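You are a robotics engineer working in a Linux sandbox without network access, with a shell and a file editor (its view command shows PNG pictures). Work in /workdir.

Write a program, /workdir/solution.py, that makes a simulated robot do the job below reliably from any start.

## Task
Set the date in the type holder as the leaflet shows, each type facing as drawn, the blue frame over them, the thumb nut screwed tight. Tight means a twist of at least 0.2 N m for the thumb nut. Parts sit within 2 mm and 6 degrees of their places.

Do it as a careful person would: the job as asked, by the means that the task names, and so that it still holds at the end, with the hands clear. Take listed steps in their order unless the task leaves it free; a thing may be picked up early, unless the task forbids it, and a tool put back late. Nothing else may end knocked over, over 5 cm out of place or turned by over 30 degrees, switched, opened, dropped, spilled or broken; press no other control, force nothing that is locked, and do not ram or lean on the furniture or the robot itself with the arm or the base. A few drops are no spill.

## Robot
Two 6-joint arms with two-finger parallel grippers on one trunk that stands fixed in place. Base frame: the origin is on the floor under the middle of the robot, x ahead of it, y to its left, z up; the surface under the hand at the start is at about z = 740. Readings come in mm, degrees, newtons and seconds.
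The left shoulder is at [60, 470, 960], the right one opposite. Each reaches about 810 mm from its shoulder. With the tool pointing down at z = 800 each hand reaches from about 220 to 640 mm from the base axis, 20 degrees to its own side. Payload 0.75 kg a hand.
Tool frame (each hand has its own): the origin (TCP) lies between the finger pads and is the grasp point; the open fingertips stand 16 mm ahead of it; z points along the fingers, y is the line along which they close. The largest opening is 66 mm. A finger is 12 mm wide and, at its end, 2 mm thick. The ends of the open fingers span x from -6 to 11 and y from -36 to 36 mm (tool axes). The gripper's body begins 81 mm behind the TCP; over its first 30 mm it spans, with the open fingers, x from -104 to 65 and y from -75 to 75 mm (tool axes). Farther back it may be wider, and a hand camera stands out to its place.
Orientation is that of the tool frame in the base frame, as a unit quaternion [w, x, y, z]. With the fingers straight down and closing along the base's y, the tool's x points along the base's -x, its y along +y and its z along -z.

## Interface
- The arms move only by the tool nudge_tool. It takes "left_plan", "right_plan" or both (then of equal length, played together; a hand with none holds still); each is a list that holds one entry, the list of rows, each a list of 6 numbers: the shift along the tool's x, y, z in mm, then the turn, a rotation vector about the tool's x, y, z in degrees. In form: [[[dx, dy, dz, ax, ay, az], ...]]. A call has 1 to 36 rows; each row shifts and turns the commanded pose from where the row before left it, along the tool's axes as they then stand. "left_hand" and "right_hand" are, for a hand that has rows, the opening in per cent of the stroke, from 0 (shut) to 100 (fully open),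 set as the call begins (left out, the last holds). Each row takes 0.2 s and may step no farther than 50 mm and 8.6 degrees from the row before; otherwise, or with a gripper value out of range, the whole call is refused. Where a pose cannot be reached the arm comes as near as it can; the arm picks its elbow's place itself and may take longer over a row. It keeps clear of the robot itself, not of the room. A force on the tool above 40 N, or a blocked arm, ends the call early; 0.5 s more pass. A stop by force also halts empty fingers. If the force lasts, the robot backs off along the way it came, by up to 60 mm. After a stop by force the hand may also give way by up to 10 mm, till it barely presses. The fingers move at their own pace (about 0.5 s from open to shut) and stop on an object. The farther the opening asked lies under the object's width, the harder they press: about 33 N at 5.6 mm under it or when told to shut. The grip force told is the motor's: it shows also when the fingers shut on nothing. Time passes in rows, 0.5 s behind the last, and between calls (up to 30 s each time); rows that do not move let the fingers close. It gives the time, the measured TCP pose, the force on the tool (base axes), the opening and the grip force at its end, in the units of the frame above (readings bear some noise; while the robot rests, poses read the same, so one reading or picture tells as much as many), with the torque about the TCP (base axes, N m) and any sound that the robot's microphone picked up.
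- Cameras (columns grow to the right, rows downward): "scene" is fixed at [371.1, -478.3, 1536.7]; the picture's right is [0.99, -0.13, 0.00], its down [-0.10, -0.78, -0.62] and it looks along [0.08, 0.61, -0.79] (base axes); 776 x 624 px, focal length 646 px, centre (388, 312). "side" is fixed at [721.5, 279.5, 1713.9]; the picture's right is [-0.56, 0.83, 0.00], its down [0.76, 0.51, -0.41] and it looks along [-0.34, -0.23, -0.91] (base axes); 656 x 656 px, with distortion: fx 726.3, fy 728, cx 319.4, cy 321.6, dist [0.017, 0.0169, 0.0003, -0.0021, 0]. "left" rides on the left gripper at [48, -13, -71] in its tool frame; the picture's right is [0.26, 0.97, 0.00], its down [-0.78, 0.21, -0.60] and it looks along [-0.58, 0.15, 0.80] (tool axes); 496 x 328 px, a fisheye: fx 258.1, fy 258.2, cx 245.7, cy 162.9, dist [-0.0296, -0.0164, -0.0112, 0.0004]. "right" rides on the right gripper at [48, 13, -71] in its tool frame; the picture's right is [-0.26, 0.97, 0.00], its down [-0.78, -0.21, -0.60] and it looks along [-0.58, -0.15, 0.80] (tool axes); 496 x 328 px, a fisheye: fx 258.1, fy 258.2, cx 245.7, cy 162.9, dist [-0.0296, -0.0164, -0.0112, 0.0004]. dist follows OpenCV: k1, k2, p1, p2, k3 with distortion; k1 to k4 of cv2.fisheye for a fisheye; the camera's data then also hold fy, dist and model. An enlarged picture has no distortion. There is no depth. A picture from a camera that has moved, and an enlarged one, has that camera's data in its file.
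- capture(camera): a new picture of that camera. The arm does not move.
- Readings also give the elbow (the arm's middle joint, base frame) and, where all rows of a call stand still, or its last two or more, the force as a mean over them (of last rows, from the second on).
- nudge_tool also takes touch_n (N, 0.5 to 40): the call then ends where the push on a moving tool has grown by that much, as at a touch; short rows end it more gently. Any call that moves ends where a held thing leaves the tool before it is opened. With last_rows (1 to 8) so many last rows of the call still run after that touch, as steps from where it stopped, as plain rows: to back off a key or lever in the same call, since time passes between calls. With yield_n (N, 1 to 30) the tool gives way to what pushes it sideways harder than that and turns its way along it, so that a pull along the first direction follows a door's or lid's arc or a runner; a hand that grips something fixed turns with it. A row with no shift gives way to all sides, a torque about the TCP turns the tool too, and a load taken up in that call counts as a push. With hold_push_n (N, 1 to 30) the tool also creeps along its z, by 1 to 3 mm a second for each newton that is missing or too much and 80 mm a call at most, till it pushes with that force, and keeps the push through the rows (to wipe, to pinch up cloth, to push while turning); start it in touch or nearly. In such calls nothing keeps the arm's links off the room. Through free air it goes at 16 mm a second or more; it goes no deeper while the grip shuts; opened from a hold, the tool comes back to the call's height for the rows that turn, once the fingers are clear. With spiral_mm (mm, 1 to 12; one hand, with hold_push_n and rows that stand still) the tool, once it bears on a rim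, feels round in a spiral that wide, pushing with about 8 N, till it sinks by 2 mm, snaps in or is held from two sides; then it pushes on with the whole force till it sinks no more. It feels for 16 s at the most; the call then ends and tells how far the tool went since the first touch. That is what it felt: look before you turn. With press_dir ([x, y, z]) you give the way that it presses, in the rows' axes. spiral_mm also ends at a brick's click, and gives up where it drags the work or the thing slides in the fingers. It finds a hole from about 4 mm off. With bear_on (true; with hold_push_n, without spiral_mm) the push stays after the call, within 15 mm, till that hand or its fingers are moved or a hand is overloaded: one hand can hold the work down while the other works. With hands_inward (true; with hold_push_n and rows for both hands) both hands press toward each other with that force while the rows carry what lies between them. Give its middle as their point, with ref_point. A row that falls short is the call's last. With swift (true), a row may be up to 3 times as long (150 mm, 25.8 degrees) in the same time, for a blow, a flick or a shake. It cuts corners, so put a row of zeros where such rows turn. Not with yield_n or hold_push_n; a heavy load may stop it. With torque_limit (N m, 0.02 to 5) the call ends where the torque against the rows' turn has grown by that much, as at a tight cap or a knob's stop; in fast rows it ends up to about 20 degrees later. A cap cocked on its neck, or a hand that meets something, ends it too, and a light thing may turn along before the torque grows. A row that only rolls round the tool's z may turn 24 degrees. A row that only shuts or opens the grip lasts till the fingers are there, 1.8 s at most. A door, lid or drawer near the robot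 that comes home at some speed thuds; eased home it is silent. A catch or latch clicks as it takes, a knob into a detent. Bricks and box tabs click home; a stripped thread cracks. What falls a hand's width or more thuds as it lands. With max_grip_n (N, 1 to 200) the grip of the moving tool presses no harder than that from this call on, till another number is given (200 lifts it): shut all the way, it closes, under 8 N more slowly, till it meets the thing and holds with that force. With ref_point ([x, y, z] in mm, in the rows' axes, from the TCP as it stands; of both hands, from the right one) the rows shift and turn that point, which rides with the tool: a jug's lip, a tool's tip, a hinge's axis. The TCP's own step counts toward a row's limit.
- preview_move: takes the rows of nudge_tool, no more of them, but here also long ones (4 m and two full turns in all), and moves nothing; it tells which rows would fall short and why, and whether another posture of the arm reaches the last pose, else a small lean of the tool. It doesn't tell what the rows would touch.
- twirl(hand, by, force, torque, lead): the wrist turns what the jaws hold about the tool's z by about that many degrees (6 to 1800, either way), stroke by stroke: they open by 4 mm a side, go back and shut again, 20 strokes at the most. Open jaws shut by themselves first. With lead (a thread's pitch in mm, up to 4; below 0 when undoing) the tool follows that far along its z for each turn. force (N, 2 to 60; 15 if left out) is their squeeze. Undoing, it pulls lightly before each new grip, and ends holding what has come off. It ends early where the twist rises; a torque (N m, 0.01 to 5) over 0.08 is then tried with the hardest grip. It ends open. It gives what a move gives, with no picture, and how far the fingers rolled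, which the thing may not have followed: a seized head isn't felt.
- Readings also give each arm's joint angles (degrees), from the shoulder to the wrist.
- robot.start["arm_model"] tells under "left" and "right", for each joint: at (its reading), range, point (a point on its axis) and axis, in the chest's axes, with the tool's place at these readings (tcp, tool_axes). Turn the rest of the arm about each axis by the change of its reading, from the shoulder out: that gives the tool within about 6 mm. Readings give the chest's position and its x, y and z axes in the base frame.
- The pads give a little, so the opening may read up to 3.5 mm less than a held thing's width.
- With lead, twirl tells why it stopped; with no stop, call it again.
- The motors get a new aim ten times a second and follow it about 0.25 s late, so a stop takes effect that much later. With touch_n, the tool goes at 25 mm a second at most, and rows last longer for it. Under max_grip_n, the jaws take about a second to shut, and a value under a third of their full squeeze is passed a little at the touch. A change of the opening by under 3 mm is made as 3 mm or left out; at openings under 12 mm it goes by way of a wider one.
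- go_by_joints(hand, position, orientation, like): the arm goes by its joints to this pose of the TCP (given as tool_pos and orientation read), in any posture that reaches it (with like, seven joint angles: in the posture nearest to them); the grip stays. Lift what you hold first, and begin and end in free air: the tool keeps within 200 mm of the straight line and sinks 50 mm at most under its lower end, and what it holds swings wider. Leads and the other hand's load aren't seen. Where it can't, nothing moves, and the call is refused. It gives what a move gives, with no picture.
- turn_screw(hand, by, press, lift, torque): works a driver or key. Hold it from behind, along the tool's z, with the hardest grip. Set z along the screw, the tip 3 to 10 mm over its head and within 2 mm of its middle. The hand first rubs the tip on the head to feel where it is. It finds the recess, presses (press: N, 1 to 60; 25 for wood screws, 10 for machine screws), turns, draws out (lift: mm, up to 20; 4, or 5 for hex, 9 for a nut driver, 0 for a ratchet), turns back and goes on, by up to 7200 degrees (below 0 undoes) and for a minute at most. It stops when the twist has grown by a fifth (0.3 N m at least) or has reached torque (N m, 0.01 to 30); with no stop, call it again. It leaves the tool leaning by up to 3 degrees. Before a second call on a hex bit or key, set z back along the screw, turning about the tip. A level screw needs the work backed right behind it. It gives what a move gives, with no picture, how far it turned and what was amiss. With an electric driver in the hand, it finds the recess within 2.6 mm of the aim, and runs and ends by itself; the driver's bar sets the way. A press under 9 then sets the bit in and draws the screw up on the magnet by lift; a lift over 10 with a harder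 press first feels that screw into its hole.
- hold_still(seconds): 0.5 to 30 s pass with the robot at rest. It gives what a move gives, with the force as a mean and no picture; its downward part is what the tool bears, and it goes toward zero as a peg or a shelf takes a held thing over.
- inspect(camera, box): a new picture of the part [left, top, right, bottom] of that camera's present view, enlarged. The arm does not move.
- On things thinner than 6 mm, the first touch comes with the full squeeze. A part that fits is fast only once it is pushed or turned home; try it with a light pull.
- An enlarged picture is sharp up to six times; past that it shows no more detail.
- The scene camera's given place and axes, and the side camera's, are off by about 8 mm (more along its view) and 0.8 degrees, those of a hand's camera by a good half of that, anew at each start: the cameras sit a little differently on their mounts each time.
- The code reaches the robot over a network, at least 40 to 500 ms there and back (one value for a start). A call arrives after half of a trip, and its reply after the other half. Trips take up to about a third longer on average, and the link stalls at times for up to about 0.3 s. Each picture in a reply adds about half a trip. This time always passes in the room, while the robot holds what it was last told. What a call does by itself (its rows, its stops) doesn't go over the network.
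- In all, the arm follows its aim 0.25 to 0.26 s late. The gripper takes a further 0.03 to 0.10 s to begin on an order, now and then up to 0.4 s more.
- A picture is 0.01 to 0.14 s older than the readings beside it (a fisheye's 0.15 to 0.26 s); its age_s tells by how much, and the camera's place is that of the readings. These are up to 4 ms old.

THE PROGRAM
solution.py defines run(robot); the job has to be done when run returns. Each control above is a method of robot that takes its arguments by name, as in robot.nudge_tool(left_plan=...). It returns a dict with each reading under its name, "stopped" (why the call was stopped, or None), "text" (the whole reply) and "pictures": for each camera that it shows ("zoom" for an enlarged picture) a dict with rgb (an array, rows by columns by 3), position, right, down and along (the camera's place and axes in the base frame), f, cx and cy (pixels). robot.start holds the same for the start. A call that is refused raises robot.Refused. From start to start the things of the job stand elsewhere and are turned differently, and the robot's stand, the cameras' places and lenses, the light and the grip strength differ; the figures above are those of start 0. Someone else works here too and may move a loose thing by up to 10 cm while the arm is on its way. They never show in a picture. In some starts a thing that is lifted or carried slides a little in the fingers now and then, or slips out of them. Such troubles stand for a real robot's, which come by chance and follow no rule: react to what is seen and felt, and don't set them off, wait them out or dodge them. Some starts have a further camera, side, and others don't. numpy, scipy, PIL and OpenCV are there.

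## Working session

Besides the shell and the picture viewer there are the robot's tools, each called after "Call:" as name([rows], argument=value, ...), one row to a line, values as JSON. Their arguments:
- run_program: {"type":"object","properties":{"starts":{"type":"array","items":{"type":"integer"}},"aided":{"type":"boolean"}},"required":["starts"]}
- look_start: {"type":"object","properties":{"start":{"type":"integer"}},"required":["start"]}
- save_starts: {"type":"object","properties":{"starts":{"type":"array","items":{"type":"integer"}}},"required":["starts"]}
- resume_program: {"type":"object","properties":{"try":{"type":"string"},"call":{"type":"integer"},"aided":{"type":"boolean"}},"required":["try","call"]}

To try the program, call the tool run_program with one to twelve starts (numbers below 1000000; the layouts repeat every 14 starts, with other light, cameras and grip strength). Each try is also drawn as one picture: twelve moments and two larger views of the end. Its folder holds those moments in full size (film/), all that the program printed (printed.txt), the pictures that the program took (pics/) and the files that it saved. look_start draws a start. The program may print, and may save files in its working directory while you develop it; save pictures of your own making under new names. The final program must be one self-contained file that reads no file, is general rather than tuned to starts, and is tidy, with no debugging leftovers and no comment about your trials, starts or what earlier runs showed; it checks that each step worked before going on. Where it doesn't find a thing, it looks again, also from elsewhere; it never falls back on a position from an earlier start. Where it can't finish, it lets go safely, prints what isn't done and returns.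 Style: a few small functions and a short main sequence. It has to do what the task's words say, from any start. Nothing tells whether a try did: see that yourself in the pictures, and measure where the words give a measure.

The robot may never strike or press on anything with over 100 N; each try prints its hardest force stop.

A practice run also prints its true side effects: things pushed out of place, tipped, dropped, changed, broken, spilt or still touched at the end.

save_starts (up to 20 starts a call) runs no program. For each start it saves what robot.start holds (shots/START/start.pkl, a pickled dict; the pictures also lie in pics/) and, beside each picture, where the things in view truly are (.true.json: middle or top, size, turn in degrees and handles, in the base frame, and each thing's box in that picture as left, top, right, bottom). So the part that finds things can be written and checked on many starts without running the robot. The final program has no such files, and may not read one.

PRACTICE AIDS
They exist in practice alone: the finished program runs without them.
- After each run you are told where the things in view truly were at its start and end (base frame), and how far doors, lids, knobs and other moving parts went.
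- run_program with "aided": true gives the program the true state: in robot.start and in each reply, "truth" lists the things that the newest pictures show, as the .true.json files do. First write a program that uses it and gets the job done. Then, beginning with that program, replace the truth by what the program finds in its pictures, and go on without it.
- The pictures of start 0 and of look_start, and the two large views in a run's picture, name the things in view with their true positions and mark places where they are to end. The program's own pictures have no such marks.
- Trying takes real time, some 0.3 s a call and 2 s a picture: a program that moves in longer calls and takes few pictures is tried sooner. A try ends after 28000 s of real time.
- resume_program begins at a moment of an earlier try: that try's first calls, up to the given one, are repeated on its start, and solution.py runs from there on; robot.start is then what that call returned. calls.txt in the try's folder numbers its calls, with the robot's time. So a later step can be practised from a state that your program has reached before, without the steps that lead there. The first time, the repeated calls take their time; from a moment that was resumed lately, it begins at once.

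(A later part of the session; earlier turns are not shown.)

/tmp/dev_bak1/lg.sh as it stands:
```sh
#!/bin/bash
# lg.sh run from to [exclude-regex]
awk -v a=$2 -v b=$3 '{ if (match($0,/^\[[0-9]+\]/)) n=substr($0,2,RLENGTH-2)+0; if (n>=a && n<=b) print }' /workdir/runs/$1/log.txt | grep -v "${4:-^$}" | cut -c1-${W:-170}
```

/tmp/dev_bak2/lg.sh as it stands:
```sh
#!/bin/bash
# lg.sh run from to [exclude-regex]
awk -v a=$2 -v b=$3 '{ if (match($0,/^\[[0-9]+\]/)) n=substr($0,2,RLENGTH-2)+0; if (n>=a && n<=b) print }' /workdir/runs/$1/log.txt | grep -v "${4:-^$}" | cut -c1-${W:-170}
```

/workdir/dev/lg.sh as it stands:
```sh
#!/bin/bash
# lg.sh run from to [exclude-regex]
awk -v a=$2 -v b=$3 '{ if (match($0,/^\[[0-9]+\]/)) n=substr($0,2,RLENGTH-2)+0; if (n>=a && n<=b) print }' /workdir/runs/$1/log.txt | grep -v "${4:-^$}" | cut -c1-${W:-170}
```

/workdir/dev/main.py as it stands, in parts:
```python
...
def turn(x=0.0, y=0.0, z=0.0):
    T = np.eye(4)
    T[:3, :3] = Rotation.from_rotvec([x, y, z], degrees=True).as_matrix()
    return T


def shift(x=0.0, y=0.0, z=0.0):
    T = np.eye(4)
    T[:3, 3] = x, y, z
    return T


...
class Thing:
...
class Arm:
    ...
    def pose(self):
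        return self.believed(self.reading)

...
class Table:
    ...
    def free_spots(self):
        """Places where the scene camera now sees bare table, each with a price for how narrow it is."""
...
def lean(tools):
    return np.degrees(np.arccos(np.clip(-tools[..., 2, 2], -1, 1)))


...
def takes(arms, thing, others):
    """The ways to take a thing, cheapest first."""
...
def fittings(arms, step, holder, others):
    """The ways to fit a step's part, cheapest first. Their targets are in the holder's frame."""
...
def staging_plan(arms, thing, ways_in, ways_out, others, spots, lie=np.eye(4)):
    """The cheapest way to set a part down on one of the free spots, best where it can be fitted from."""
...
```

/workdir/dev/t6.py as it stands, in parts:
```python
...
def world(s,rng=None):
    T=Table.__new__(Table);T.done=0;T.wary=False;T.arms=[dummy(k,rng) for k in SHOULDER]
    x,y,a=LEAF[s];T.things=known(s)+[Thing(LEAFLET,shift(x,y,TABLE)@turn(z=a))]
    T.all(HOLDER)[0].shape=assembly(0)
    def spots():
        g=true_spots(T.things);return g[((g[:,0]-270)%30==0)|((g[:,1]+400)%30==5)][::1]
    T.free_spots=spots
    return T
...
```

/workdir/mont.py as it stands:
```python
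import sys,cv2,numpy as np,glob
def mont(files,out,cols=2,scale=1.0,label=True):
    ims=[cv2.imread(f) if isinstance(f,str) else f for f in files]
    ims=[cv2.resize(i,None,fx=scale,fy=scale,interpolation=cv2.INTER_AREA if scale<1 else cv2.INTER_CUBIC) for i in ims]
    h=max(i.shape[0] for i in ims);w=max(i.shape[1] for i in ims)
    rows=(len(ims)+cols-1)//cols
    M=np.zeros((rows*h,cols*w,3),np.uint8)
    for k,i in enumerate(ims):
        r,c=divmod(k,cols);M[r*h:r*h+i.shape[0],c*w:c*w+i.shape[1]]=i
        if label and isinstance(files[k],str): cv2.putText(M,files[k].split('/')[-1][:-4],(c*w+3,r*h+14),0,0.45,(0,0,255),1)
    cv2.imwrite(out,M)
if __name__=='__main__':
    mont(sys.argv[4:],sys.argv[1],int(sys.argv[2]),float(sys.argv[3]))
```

```bash
cd /workdir/runs; grep "MOVE\|FAILED\|REPLY\|SLID\|dragged\|BEARING\|LOOK\|DONE\|calibrate\|grip " 031_start57/log.txt | cut -c1-165
```

```text
[2] calibrate left 1.00
[6] calibrate right 1.00
[24] BEARING left 1.00 22.47 0.00 112.18 [ 6.2 33.9 -0.3] [3.3 0.3 0.8]
[29] BEARING right 0.90 44.82 40.00 112.18 [ 3.9 25.3 -0.2] [-1.   2.7 -1.7]
[32] MOVE 0 fit TYPE 2 [292.5  -9.2 754.5] left 24.32 0.00 19.30 [44.5  0.  12.   0.   0.   0. ]
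[37] FAILED a part is not where it was
[56] BEARING left 0.98 22.47 0.00 112.18 [ 5.4 33.9 -0.6] [3.3 0.2 0.9]
[60] LOOK right [ 331.8 -368.9  864.5  -46.6  173.9    0. ]
[67] MOVE 0 set_down TYPE 2 [359.3 -63.2 754.5] right 8.96 0.00 19.30 [390.  40. 740.   0.   0.   0.]
[79] grip 19.20 19.30 [-0.2  0.4 -1.3 -0.4  0.2  0.3]
[92] MOVE 0 fit TYPE 2 [393.2  34.6 754.5] left 5.20 0.00 19.30 [44.5  0.  12.   0.   0.   0. ]
[104] grip 19.20 19.30 [ 0.1 -0.  -0.9 -0.1  0.  -0.1]
[106] REPLY nudge_tool heard: thud | stopped in row 9 (left hand): the held thing left the tool; the commanded pose is now the measured one
[106] FAILED the left arm was stopped: stopped in row 9 (left hand): the held thing left the tool; the commanded pose is now the measured one
[128] BEARING left 0.99 22.47 0.00 112.18 [ 6.  33.6 -0.7] [3.3 0.5 0.9]
[132] LOOK right [ 420.6 -169.7  870.1  -46.6  173.9    0. ]
[138] LOOK right [ 331.8 -368.9  864.5  -46.6  173.9    0. ]
[145] MOVE 0 set_down TYPE 2 [ 349.4 -348.3  754.5] right 19.56 0.00 19.30 [330. -20. 740.   0.   0.  80.]
[157] grip 19.20 19.30 [ 0.4 -0.2  0.4  0.1  0.1 -0.3]
[171] LOOK left [488.  193.1 863.5 -46.6 173.9   0. ]
[177] LOOK right [ 658.9 -282.1  865.3 -157.2  -65.1  -27.7]
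[183] LOOK right [310.7 -38.3 864.5 -46.6 173.9   0. ]
[186] MOVE 0 fit TYPE 2 [328.  -21.1 754.5] left 18.42 0.00 19.30 [44.5  0.  12.   0.   0.   0. ]
[200] grip 19.20 19.30 [-0.   0.4 -0.5  0.  -0.1 -0.1]
[220] REPLY nudge_tool the left tool went since the first touch: [0.3, -0.2, -0.9]
[225] SLID [-0.   0.2  5.2 -0.6  2.  -0.5]
[234] DONE 1
[239] MOVE 1 set_down TYPE 7 [ 436.8 -150.   760.3] right 39.56 34.52 15.40 [330. -20. 740.   0.   0.   0.]
[254] grip 15.40 15.40 [ 0.7  1.4 -0.1 -0.2  0.2  0.2]
[266] MOVE 1 fit TYPE 7 [331.6 -27.4 754.5] left 30.10 0.00 19.30 [26.  0. 12.  0.  0.  0.]
[282] grip 19.20 19.30 [-0.4  0.3 -0.2 -0.1 -0.2 -0.1]
[297] DONE 2
[302] MOVE 2 set_down TYPE 1 [ 521.9 -330.1  748. ] right 73.13 50.00 19.30 [430.  60. 740.   0.   0. 100.]
[305] FAILED a part has been moved
[323] BEARING right 0.98 44.85 40.00 112.18 [ 4.4 27.8  2.8] [ 0.   2.6 -1.7]
[328] LOOK right [ 502.9 -341.1  858.   -46.6  173.9    0. ]
[334] MOVE 2 set_down TYPE None [ 517.6 -317.   756.2] right 57.83 50.00 19.30 [350.   0. 740.   0.   0. -80.]
[347] grip 19.20 19.30 [ 0.7  0.4  0.3  0.2 -0.4 -0. ]
[351] SLID [-1.4 -0.8  4.   1.1  6.1  0.8]
[364] LOOK left [488.1 193.1 863.5 -46.6 173.9   0. ]
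[369] LOOK left [333.5  10.9 864.5  68.9 166.3  -0. ]
[372] MOVE 2 fit TYPE 1 [344.5  -2.2 754.5] left 16.91 0.00 19.30 [-1.1  0.  12.   0.   0.   0. ]
[383] grip 19.20 19.30 [ 0.4 -1.3 -0.2 -0.1  0.9  0. ]
[384] REPLY nudge_tool stopped in row 6 (left hand): the held thing left the tool; the commanded pose is now the measured one
[384] FAILED the left arm was stopped: stopped in row 6 (left hand): the held thing left the tool; the commanded pose is now the measured one
[405] BEARING left 0.95 22.51 0.00 112.18 [ 4.5 35.4 -1. ] [3.7 0.  0.9]
[409] LOOK left [330.9  11.6 864.5  68.9 166.3  -0. ]
[413] MOVE 2 fit TYPE 1 [341.4   1.  754.5] left 16.91 0.00 19.30 [-1.1  0.  12.   0.   0.   0. ]
[424] grip 19.20 19.30 [ 0.1  0.   1.3 -0.1  0.   0.1]
[438] DONE 3
[443] MOVE 3 set_down TYPE None [498.8 198.2 753.4] left 158.53 5.28 15.40 [470. 155. 754.  90.   0.   0.]
[454] grip 15.40 15.40 [ 0.7 -0.2 -0.4  0.  -0.1  0.2]
[455] REPLY nudge_tool stopped in row 6 (left hand): the held thing left the tool; the commanded pose is now the measured one
[455] FAILED the left arm was stopped: stopped in row 6 (left hand): the held thing left the tool; the commanded pose is now the measured one
[475] BEARING left 0.95 22.50 0.00 112.18 [ 4.9 34.  -1.4] [3.5 0.2 1. ]
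[479] LOOK left [486.6 193.2 863.5 -46.6 173.9   0. ]
[483] MOVE 3 set_down TYPE None [505.6 206.  753.3] left 171.87 2.94 15.40 [483.  147.5 754.   80.9 -46.7 -46.7]
[498] grip 15.40 15.40 [ 0.7 -0.1  0.2 -0.1  0.1 -0. ]
[501] SLID [ 1.4 -0.1 -2.4 -0.7  1.2  0.4]
[513] LOOK left [450.8 124.6 863.2 -46.6 173.9   0. ]
[517] MOVE 3 set_down TYPE None [468.2 138.6 753.6] left 158.99 15.03 15.40 [395.2  77.4 754.  -73.7  61.9 -61.9]
[531] grip 15.40 15.40 [-1.1 -0.7  1.8  0.3 -0.2  0.3]
[545] LOOK left [397.2  64.6 863.3 -46.6 173.9   0. ]
[549] MOVE 3 set_down TYPE None [413.3  78.9 753.3] left 157.98 2.05 15.40 [410.  15. 754.  90.   0.   0.]
[563] grip 15.40 15.40 [ 0.6  0.2 -1.4 -0.1 -0.   0.3]
[579] LOOK right [393.5 -25.9 863.3 -46.6 173.9   0. ]
[584] MOVE 3 set_down TYPE None [412.3  -3.4 753.3] right 158.77 14.34 15.40 [ 330.    15.   754.     0.  -127.3  127.3]
[601] grip 15.40 15.40 [ 1.   0.5 -0.3 -0.1  0.2  0.3]
[616] LOOK left [315.1   5.8 863.5  68.9 166.3  -0. ]
[620] MOVE 3 set_down TYPE None [324.8  -5.2 753.4] right 158.49 13.10 15.40 [404.8 -57.4 754.   73.7 -61.9 -61.9]
[635] grip 15.40 15.40 [-0.4  0.5  0.9  0.1  0.2 -0.3]
[649] LOOK right [368.9 -80.  863.3 -46.6 173.9   0. ]
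[653] MOVE 3 set_down TYPE None [387.1 -56.  754. ] right 158.60 12.80 15.40 [ 364.8 -137.4  754.   -64.3  -76.6   76.6]
[664] grip 15.40 15.40 [ 0.4  0.4  0.9  0.  -0.1  0.4]
[678] LOOK right [ 334.7 -171.6  863.3  -90.   155.9    0. ]
[683] MOVE 3 set_down TYPE None [ 345.1 -138.2  753.3] right 158.77 2.73 15.40 [363.  -32.5 754.  -52.4 -90.7  90.7]
[695] grip 15.40 15.40 [ 0.1 -0.2  0.  -0.   0.1  0.2]
[698] SLID [ 1.1  0.  -3.2 -1.2  0.3  0.3]
[709] LOOK right [326.1 -62.8 863.2 -46.6 173.9   0. ]
[713] MOVE 3 set_down TYPE None [344.9 -40.1 753.8] right 159.47 6.38 15.40 [444.8 -37.4 754.  -64.3 -76.6  76.6]
[727] grip 15.40 15.40 [-0.  -0.7  0.9  0.3  0.2 -0. ]
[741] LOOK right [408.1 -59.7 863.2 -46.6 173.9   0. ]
[746] MOVE 3 set_down TYPE None [425.9 -36.8 753.9] right 158.04 12.55 15.40 [364.8 -37.4 754.  -64.3 -76.6  76.6]
[764] grip 15.40 15.40 [ 0.1  0.5  0.4  0.4 -0.1 -0.4]
[765] REPLY nudge_tool stopped in row 8 (right hand): the held thing left the tool; the commanded pose is now the measured one
[765] FAILED the right arm was stopped: stopped in row 8 (right hand): the held thing left the tool; the commanded pose is now the measured one
[785] BEARING right 0.96 44.85 40.00 112.18 [ 4.2 27.8  2.5] [-0.   2.3 -1.8]
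[790] LOOK right [404.9 -21.2 858.  -46.6 173.9   0. ]
[796] MOVE 3 set_down TYPE None [423.9   0.3 748. ] right 156.53 0.00 19.30 [364.8 -37.4 748.    7.9 -89.8   7.9]
[809] grip 25.10 19.30 [-0.3  0.7  0.5 -0.1 -0.1 -0. ]
[809] FAILED the fingers did not close on the part as planned
[829] BEARING right 0.96 44.85 40.00 112.18 [ 3.  28.1  2.8] [-0.1  1.9 -1.8]
[834] LOOK right [405.1 -19.7 858.  -46.6 173.9   0. ]
[840] MOVE 3 set_down TYPE None [423.7   2.  748. ] right 156.54 0.00 19.30 [350.  -55.  748.  -69.3  69.3  69.3]
[851] grip 19.20 19.30 [-0.3  0.3 -0.7 -0.4  0.1 -0.2]
```

```bash
cd /workdir/dev; cat > /tmp/x2.py <<'E'
from t6 import *
T=world(1);T.things=[t for t in T.things if t.shape is not TYPE or t.glyph in'35']
for li,lie in enumerate(LYING[:3:2]):
  for x,y in((400,-40),):
    for yaw in range(0,360,30):
        t=Thing(TYPE,shift(x,y,TABLE)@turn(z=yaw)@lie);o=T.things
        wi=takes(T.arms,t,o);wo=fittings(T.arms,STEPS[3],T.holder,o)
        up=[w for w in wi if lean(w.grasp.tool)<56]
        p=staging_plan(T.arms,t,wi,wo,o,T.free_spots())
        print(li,yaw,len(wi),[(w.arm.side[0],round(lean(w.grasp.tool)),round(lean(t.pose@w.grasp.tool)),round(w.price),round((t.pose@w.grasp.tool)[2,0],1)) for w in up][:5],p and round(p.price))
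E
./py /tmp/x2.py | sed 's/np.float64//g'
```

```text
0 0 25 [('r', 50, 40, 37, (-0.6)), ('r', 50, 40, 329, (0.6))] None
0 30 20 [('r', 50, 40, 32, (-0.6))] None
0 60 25 [] None
0 90 24 [] None
0 120 14 [] None
0 150 22 [('l', 50, 40, 27, (0.6)), ('l', 50, 40, 32, (-0.6)), ('l', 40, 50, 45, (-0.8))] 49
0 180 25 [('l', 50, 40, 27, (-0.6))] None
0 210 20 [] None
0 240 25 [('r', 50, 40, 49, (-0.6)), ('l', 50, 40, 56, (-0.6))] None
0 270 23 [('l', 50, 40, 44, (-0.6)), ('r', 50, 40, 44, (-0.6))] None
0 300 14 [('r', 50, 40, 66, (-0.6))] None
0 330 22 [('r', 40, 50, 72, (-0.8))] 91
1 0 27 [('r', 50, 40, 22, (-0.6)), ('r', 50, 42, 88, (-0.6)), ('r', 50, 40, 348, (0.6))] None
1 30 22 [('r', 50, 40, 14, (-0.6)), ('r', 50, 42, 75, (-0.6)), ('r', 50, 42, 75, (-0.6))] None
1 60 26 [('r', 50, 42, 170, (-0.6))] None
1 90 22 [] None
1 120 16 [] None
1 150 24 [('l', 50, 40, 18, (-0.6)), ('l', 50, 40, 18, (0.6)), ('l', 40, 50, 28, (-0.8)), ('l', 50, 42, 75, (-0.6))] 40
1 180 27 [('l', 50, 40, 14, (-0.6)), ('l', 40, 50, 24, (-0.8)), ('l', 50, 42, 75, (-0.6)), ('l', 50, 42, 93, (-0.6))] 42
1 210 21 [('l', 50, 42, 93, (-0.6))] None
1 240 25 [('r', 50, 40, 31, (-0.6)), ('l', 50, 40, 37, (-0.6))] None
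1 270 25 [('l', 50, 40, 22, (-0.6)), ('r', 50, 40, 22, (-0.6)), ('l', 50, 42, 96, (-0.6)), ('r', 50, 42, 96, (-0.6)), ('r', 50, 42, 96, (-0.6))] None
1 300 16 [('r', 50, 40, 47, (-0.6))] None
1 330 24 [('r', 40, 50, 50, (-0.8)), ('r', 50, 42, 88, (-0.6))] 69
```

```bash
cd /workdir/runs; W=150 ../dev/lg.sh 031_start57 32 67 | head -40;  W=150 ../dev/lg.sh 031_start57 128 145;  W=150 ../dev/lg.sh 031_start57 200 234
```

```text
[32] MOVE 0 fit TYPE 2 [292.5  -9.2 754.5] left 24.32 0.00 19.30 [44.5  0.  12.   0.   0.   0. ]
[35] sight 16 left TYPE 0.92 gap 42.10 in tool [ -4.3  -3.4 101. ] moved [-6.1  3.6  0.5  0.   0.  -1. ]
[37] sight 17 left TYPE 0.00 gap 42.10 in tool [ 2.7  0.1 58.5] moved [-0. -0.  0. -0. -0. -0.]
[37] FAILED a part is not where it was
[41] examine 18 LEAFLET 1.00 None [725.8 -21.7 746.3   0.9   0.4 -87. ]
[42] examine 19 shape 0.98 None [351.2 223.2 747.4   0.6  -0.2  74.9]
[43] examine 20 FRAME 0.84 None [507.3 311.3 771.2  -0.8   0.8  93.7]
[44] examine 21 BOARD 0.88 None [ 499.3 -215.3  744.6    0.6   -0.2   78.7]
[45] examine 22 TYPE 1.19 1 [ 514.9 -319.8  750.9   50.8   80.   -50.1]
[46] examine 23 TYPE 1.18 2 [ 350.9 -357.1  739.2   -0.1    0.     0.8]
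[47] examine 24 TYPE 0.91 None [ 447.5 -168.   753.1  -40.6  -22.6   55. ]
[48] examine 25 TYPE 1.26 3 [ 528.1 -221.   752.8    0.3    0.5 -101.4]
[49] examine 26 TYPE 1.15 K [ 693.6 -293.3  753.    -1.4   -5.3  157.6]
[50] examine 27 TYPE 1.29 5 [ 483.8 -145.4  756.6    0.5    0.5 -102. ]
[51] examine 28 TYPE 1.27 2 [ 357.9  -78.6  751.5    0.2    0.8 -166.2]
[52] examine 29 NUT 0.60 None None
[53] examine 30 NUT 0.95 None [540.  106.3 757.    1.1  -0.1  -6.3]
[56] sight 31 left shape 0.98 gap 65.90 in tool [-21.6  -2.8 126.9]
[56] BEARING left 0.98 22.47 0.00 112.18 [ 5.4 33.9 -0.6] [3.3 0.2 0.9]
[60] LOOK right [ 331.8 -368.9  864.5  -46.6  173.9    0. ]
[62] examine 32 TYPE 1.25 2 [ 350.5 -347.6  737.4   -0.9    1.1    2. ]
[63] examine 33 TYPE 0.86 None [ 510.1 -304.2  744.4   87.9  -53.    87. ]
[64] examine 34 TYPE 0.89 None [ 526.6 -201.2  738.    -0.2    1.9   79.7]
[65] examine 35 TYPE 0.94 None [ 693.7 -264.6  729.9    2.1    1.9  159. ]
[67] MOVE 0 set_down TYPE 2 [359.3 -63.2 754.5] right 8.96 0.00 19.30 [390.  40. 740.   0.   0.   0.]
[128] sight 57 left shape 0.99 gap 65.90 in tool [-21.3  -1.9 126.9]
[128] BEARING left 0.99 22.47 0.00 112.18 [ 6.  33.6 -0.7] [3.3 0.5 0.9]
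[132] LOOK right [ 420.6 -169.7  870.1  -46.6  173.9    0. ]
[134] examine 58 TYPE 1.21 7 [ 446.6 -154.8  746.5   24.7  -47.3 -113. ]
[135] examine 59 TYPE 1.19 3 [ 527.5 -205.6  744.8   -1.9   -0.5  -99.8]
[138] LOOK right [ 331.8 -368.9  864.5  -46.6  173.9    0. ]
[140] examine 60 TYPE 1.24 2 [ 350.1 -348.   737.3   -0.9    1.1    2.1]
[141] examine 61 TYPE 0.84 None [ 508.8 -304.   744.7   87.7  -52.8   86.8]
[142] examine 62 TYPE 0.91 None [ 693.1 -263.7  729.4    2.2    1.9  159.2]
[143] examine 63 TYPE 1.16 3 [ 525.8 -199.9  736.2   -2.7    0.2  -99.8]
[145] MOVE 0 set_down TYPE 2 [ 349.4 -348.3  754.5] right 19.56 0.00 19.30 [330. -20. 740.   0.   0.  80.]
[200] grip 19.20 19.30 [-0.   0.4 -0.5  0.  -0.1 -0.1]
[203] load 75 left TYPE 0.85 gap 19.20 in tool [ 1.8  0.  33.9]
[203] sight 76 left shape 0.95 gap 19.20 in tool [-43.6  -1.5  97. ] moved [ 2.  -1.   0.7 -0.  -0.   0.3]
[205] load 77 left TYPE 0.87 gap 19.20 in tool [ 1.8  0.2 34.1]
[205] sight 78 left shape 0.92 gap 19.20 in tool [-42.6   2.7  83.8] moved [ 0.9 -1.1 -0.8 -0.   0.   0.2]
[205] hover 36 [ 1.2  1.6  0.5 -0.2 -0.5 -0.2]
[212] load 79 left TYPE 0.95 gap 19.20 in tool [ 1.9 -0.3 33.5]
[212] sight 80 left shape 0.89 gap 19.20 in tool [-39.7  -0.1  60.8] moved [ 0.7  1.1  0.6  0.1 -0.  -0. ]
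[212] hover 14 [-1.8 -0.1 -0.5  0.5  2.3 -0.4]
[218] press 8.26 [ 0.  -0.6  8.3 -0.1  0.2  0. ]
[219] press 6.06 [-0.5  0.5  6.1  0.1  0.1  0. ]
[220] REPLY nudge_tool the left tool went since the first touch: [0.3, -0.2, -0.9]
[222] press 4.46 [-0.3 -0.2  4.5  0.2  0.  -0.2]
[225] load 81 left TYPE 0.83 gap 19.20 in tool [ 2.4 -0.  38.7]
[225] SLID [-0.   0.2  5.2 -0.6  2.  -0.5]
[225] sight 82 left shape 0.91 gap 19.20 in tool [-42.4  -2.2  62.3] moved [-2.2  0.6 -2.3 -0.   0.  -0.1]
[225] hover 14 [ 0.2 -2.1 -2.3 -0.4 -2.1  0.6]
[228] press 6.93 [ 0.7 -1.8  6.9 -0.5  0.1 -0.2]
[229] press 2.13 [-0.2 -1.9  2.1 -0.5  0.1  0.1]
[230] press 1.53 [-0.7 -2.3  1.5 -0.5  0.3 -0.3]
[234] sight 83 left shape 0.92 gap 28.10 in tool [-40.8  -0.5  81. ] moved [ 2.1 -0.6  2.7 -0.  -0.  -0. ]
[234] sight 84 left TYPE 0.97 gap 28.10 in tool [ 3.2 -1.2 67. ] moved [-0.   0.1  0.1 -0.   0.  -0.7]
[234] DONE 1
```

```bash
cd /workdir/runs; cat > ../dev/v1.py <<'E'
import re,sys,numpy as np
np.set_printoptions(precision=2,suppress=True,linewidth=200)
rows={}
for d in sys.argv[1:]:
    prev=None
    for l in open(d+'/log.txt'):
        w=l.split()
        if len(w)>1 and w[1]=='MOVE': prev=None
        if len(w)>1 and w[1]=='sight' and 'moved' in l:
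            v=[float(x) for x in re.findall(r'-?\d+\.?\d*',l.split('moved')[1])]
            rows.setdefault((w[4],'again' if prev==w[4] else 'first'),[]).append([float(w[5])]+v);prev=w[4]
for k,v in rows.items():
    v=np.array(v);print(k,len(v),'found',np.percentile(v[:,0],[0,10,50]),'|moved| 50%',np.percentile(np.abs(v[:,1:]),50,0),'90%',np.percentile(np.abs(v[:,1:]),90,0),'max',np.abs(v[:,1:]).max(0))
E
python3 ../dev/v1.py 031_start5?; cd ..; python3 mont.py v/a.png 3 0.8 runs/031_start57/o0{80,82,83}_sight.jpg;  W=150 dev/lg.sh 031_start55 0 9999 | grep -B22 -A3 FAILED
```

```text
('shape', 'first') 22 found [0.79 0.84 0.95] |moved| 50% [1.7  1.05 0.9  0.   0.   0.3 ] 90% [4.1  2.46 2.34 0.   0.   0.5 ] max [6.1 2.7 3.6 0.  0.  1.3]
('shape', 'again') 62 found [0.72 0.8  0.91] |moved| 50% [0.3 0.3 0.4 0.  0.  0.1] 90% [1.09 0.99 1.5  0.   0.   0.2 ] max [2.2 1.7 2.7 0.1 0.  0.3]
('TYPE', 'first') 54 found [0.83 0.88 0.96] |moved| 50% [1.5  1.   0.9  0.   0.   0.45] 90% [6.17 4.97 3.27 2.16 1.81 1.4 ] max [ 8.3 12.4  7.   3.6  3.6  2.4]
('TYPE', 'again') 77 found [0.   0.78 0.88] |moved| 50% [0.4 0.5 0.5 0.4 0.2 0.3] 90% [1.14 1.4  1.5  1.4  1.74 1.14] max [1.8 2.  3.6 3.2 3.5 2.4]
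('FRAME', 'first') 4 found [0.89 0.89 0.92] |moved| 50% [1.4  0.6  1.95 0.   0.   0.15] 90% [6.04 4.9  2.97 0.   0.   1.18] max [7.6 6.7 3.3 0.  0.  1.6]
('FRAME', 'again') 4 found [0.84 0.85 0.87] |moved| 50% [0.5  1.   0.9  0.   0.   0.15] 90% [1.82 1.89 1.8  0.   1.68 0.2 ] max [2.3 2.1 2.1 0.  2.4 0.2]
('NUT', 'first') 6 found [0.66 0.69 0.79] |moved| 50% [1.6  0.55 1.   0.   0.   4.2 ] 90% [5.25 2.7  1.75 0.   0.   8.35] max [8.4 4.  1.8 0.  0.  8.6]
('NUT', 'again') 20 found [0.65 0.66 0.7 ] |moved| 50% [0.45 1.   0.9  0.   0.   9.75] 90% [ 1.9   3.65  1.2   0.05  0.25 12.71] max [ 2.1  7.8  2.2  0.6  2.5 15.6]
[27] examine 15 shape 0.97 None [431.9 -35.2 739.3  -0.7  -0.4   4.3]
[30] sight 16 right shape 1.00 gap 66.00 in tool [-39.1  33.2 130.2]
[30] BEARING right 1.00 29.72 0.00 112.18 [ -3.6 -15.6   2.6] [-0.8  1.6  1.3]
[35] sight 17 left shape 0.93 gap 66.00 in tool [-43.3  43.2 129.8]
[35] BEARING left 0.93 31.43 20.00 112.18 [-10.1 -16.6   0.5] [-3.5  1.2  0.6]
[37] MOVE 0 fit TYPE 2 [ 373.8 -179.4  754.5] right 36.21 10.00 19.30 [44.5  0.  12.   0.   0.   0. ]
[40] sight 18 right TYPE 0.91 gap 42.10 in tool [-5.3 -1.9 98.6] moved [-3.4  1.2  0.3 -0.   0.   1. ]
[42] sight 19 right TYPE 0.94 gap 42.10 in tool [-0.  -0.2 55.3] moved [ 0.2 -0.   1.4 -0.   0.  -0.1]
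[46] sight 20 right TYPE 0.93 gap 34.10 in tool [-1.4  0.7 33.7] moved [-0.2 -0.7  0.9  0.  -0.   0.3]
[52] grip 19.00 19.30 [-1.5  0.5  1.6 -0.3 -0.2 -0.1]
[55] load 21 right TYPE 0.96 gap 19.00 in tool [-1.2 -0.5 30.8]
[55] sight 22 right shape 0.98 gap 19.00 in tool [-58.5  -1.6  77. ] moved [-2.7 -0.4  1.7 -0.   0.   0.4]
[58] load 23 right TYPE 0.97 gap 19.00 in tool [-1.3 -0.5 31.2]
[58] sight 24 right shape 0.94 gap 19.00 in tool [-52.6  -2.6  69.7] moved [ 0.4  0.3  0.  -0.   0.  -0.1]
[58] hover 36 [-0.8 -0.8 -1.  -0.2  0.4 -0.1]
[64] load 25 right TYPE 0.99 gap 19.00 in tool [-1.1 -0.4 30.7]
[64] sight 26 right shape 0.97 gap 19.00 in tool [-50.2  -0.9  48.9] moved [-0.4 -0.2 -0.3 -0.   0.   0.1]
[64] hover 14 [ 0.5  0.2  0.8  0.1  0.1 -0. ]
[65] press 6.15 [-0.1 -0.8  6.1 -0.2  0.  -0.2]
[66] press 0.45 [ 0.2 -0.4  0.4 -0.1  0.   0.1]
[70] sight 27 right shape 0.95 gap 28.10 in tool [-47.6  -2.   61. ] moved [ 0.4  0.3  0.   0.  -0.  -0.1]
[70] sight 28 right TYPE 0.84 gap 28.10 in tool [ 0.2 -1.6 54.1] moved [ 1.3  0.3  3.5  0.  -0.   0.1]
[70] FAILED the part does not sit in its seat
[74] examine 29 LEAFLET 1.00 None [782.   40.1 739.   -0.5  -1.4 -94.8]
[75] examine 30 shape 0.96 None [431.8 -35.2 739.4  -0.7  -0.4   4.3]
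[76] examine 31 FRAME 0.98 None [562.7 157.3 763.4   0.4  -0.3  62. ]
```

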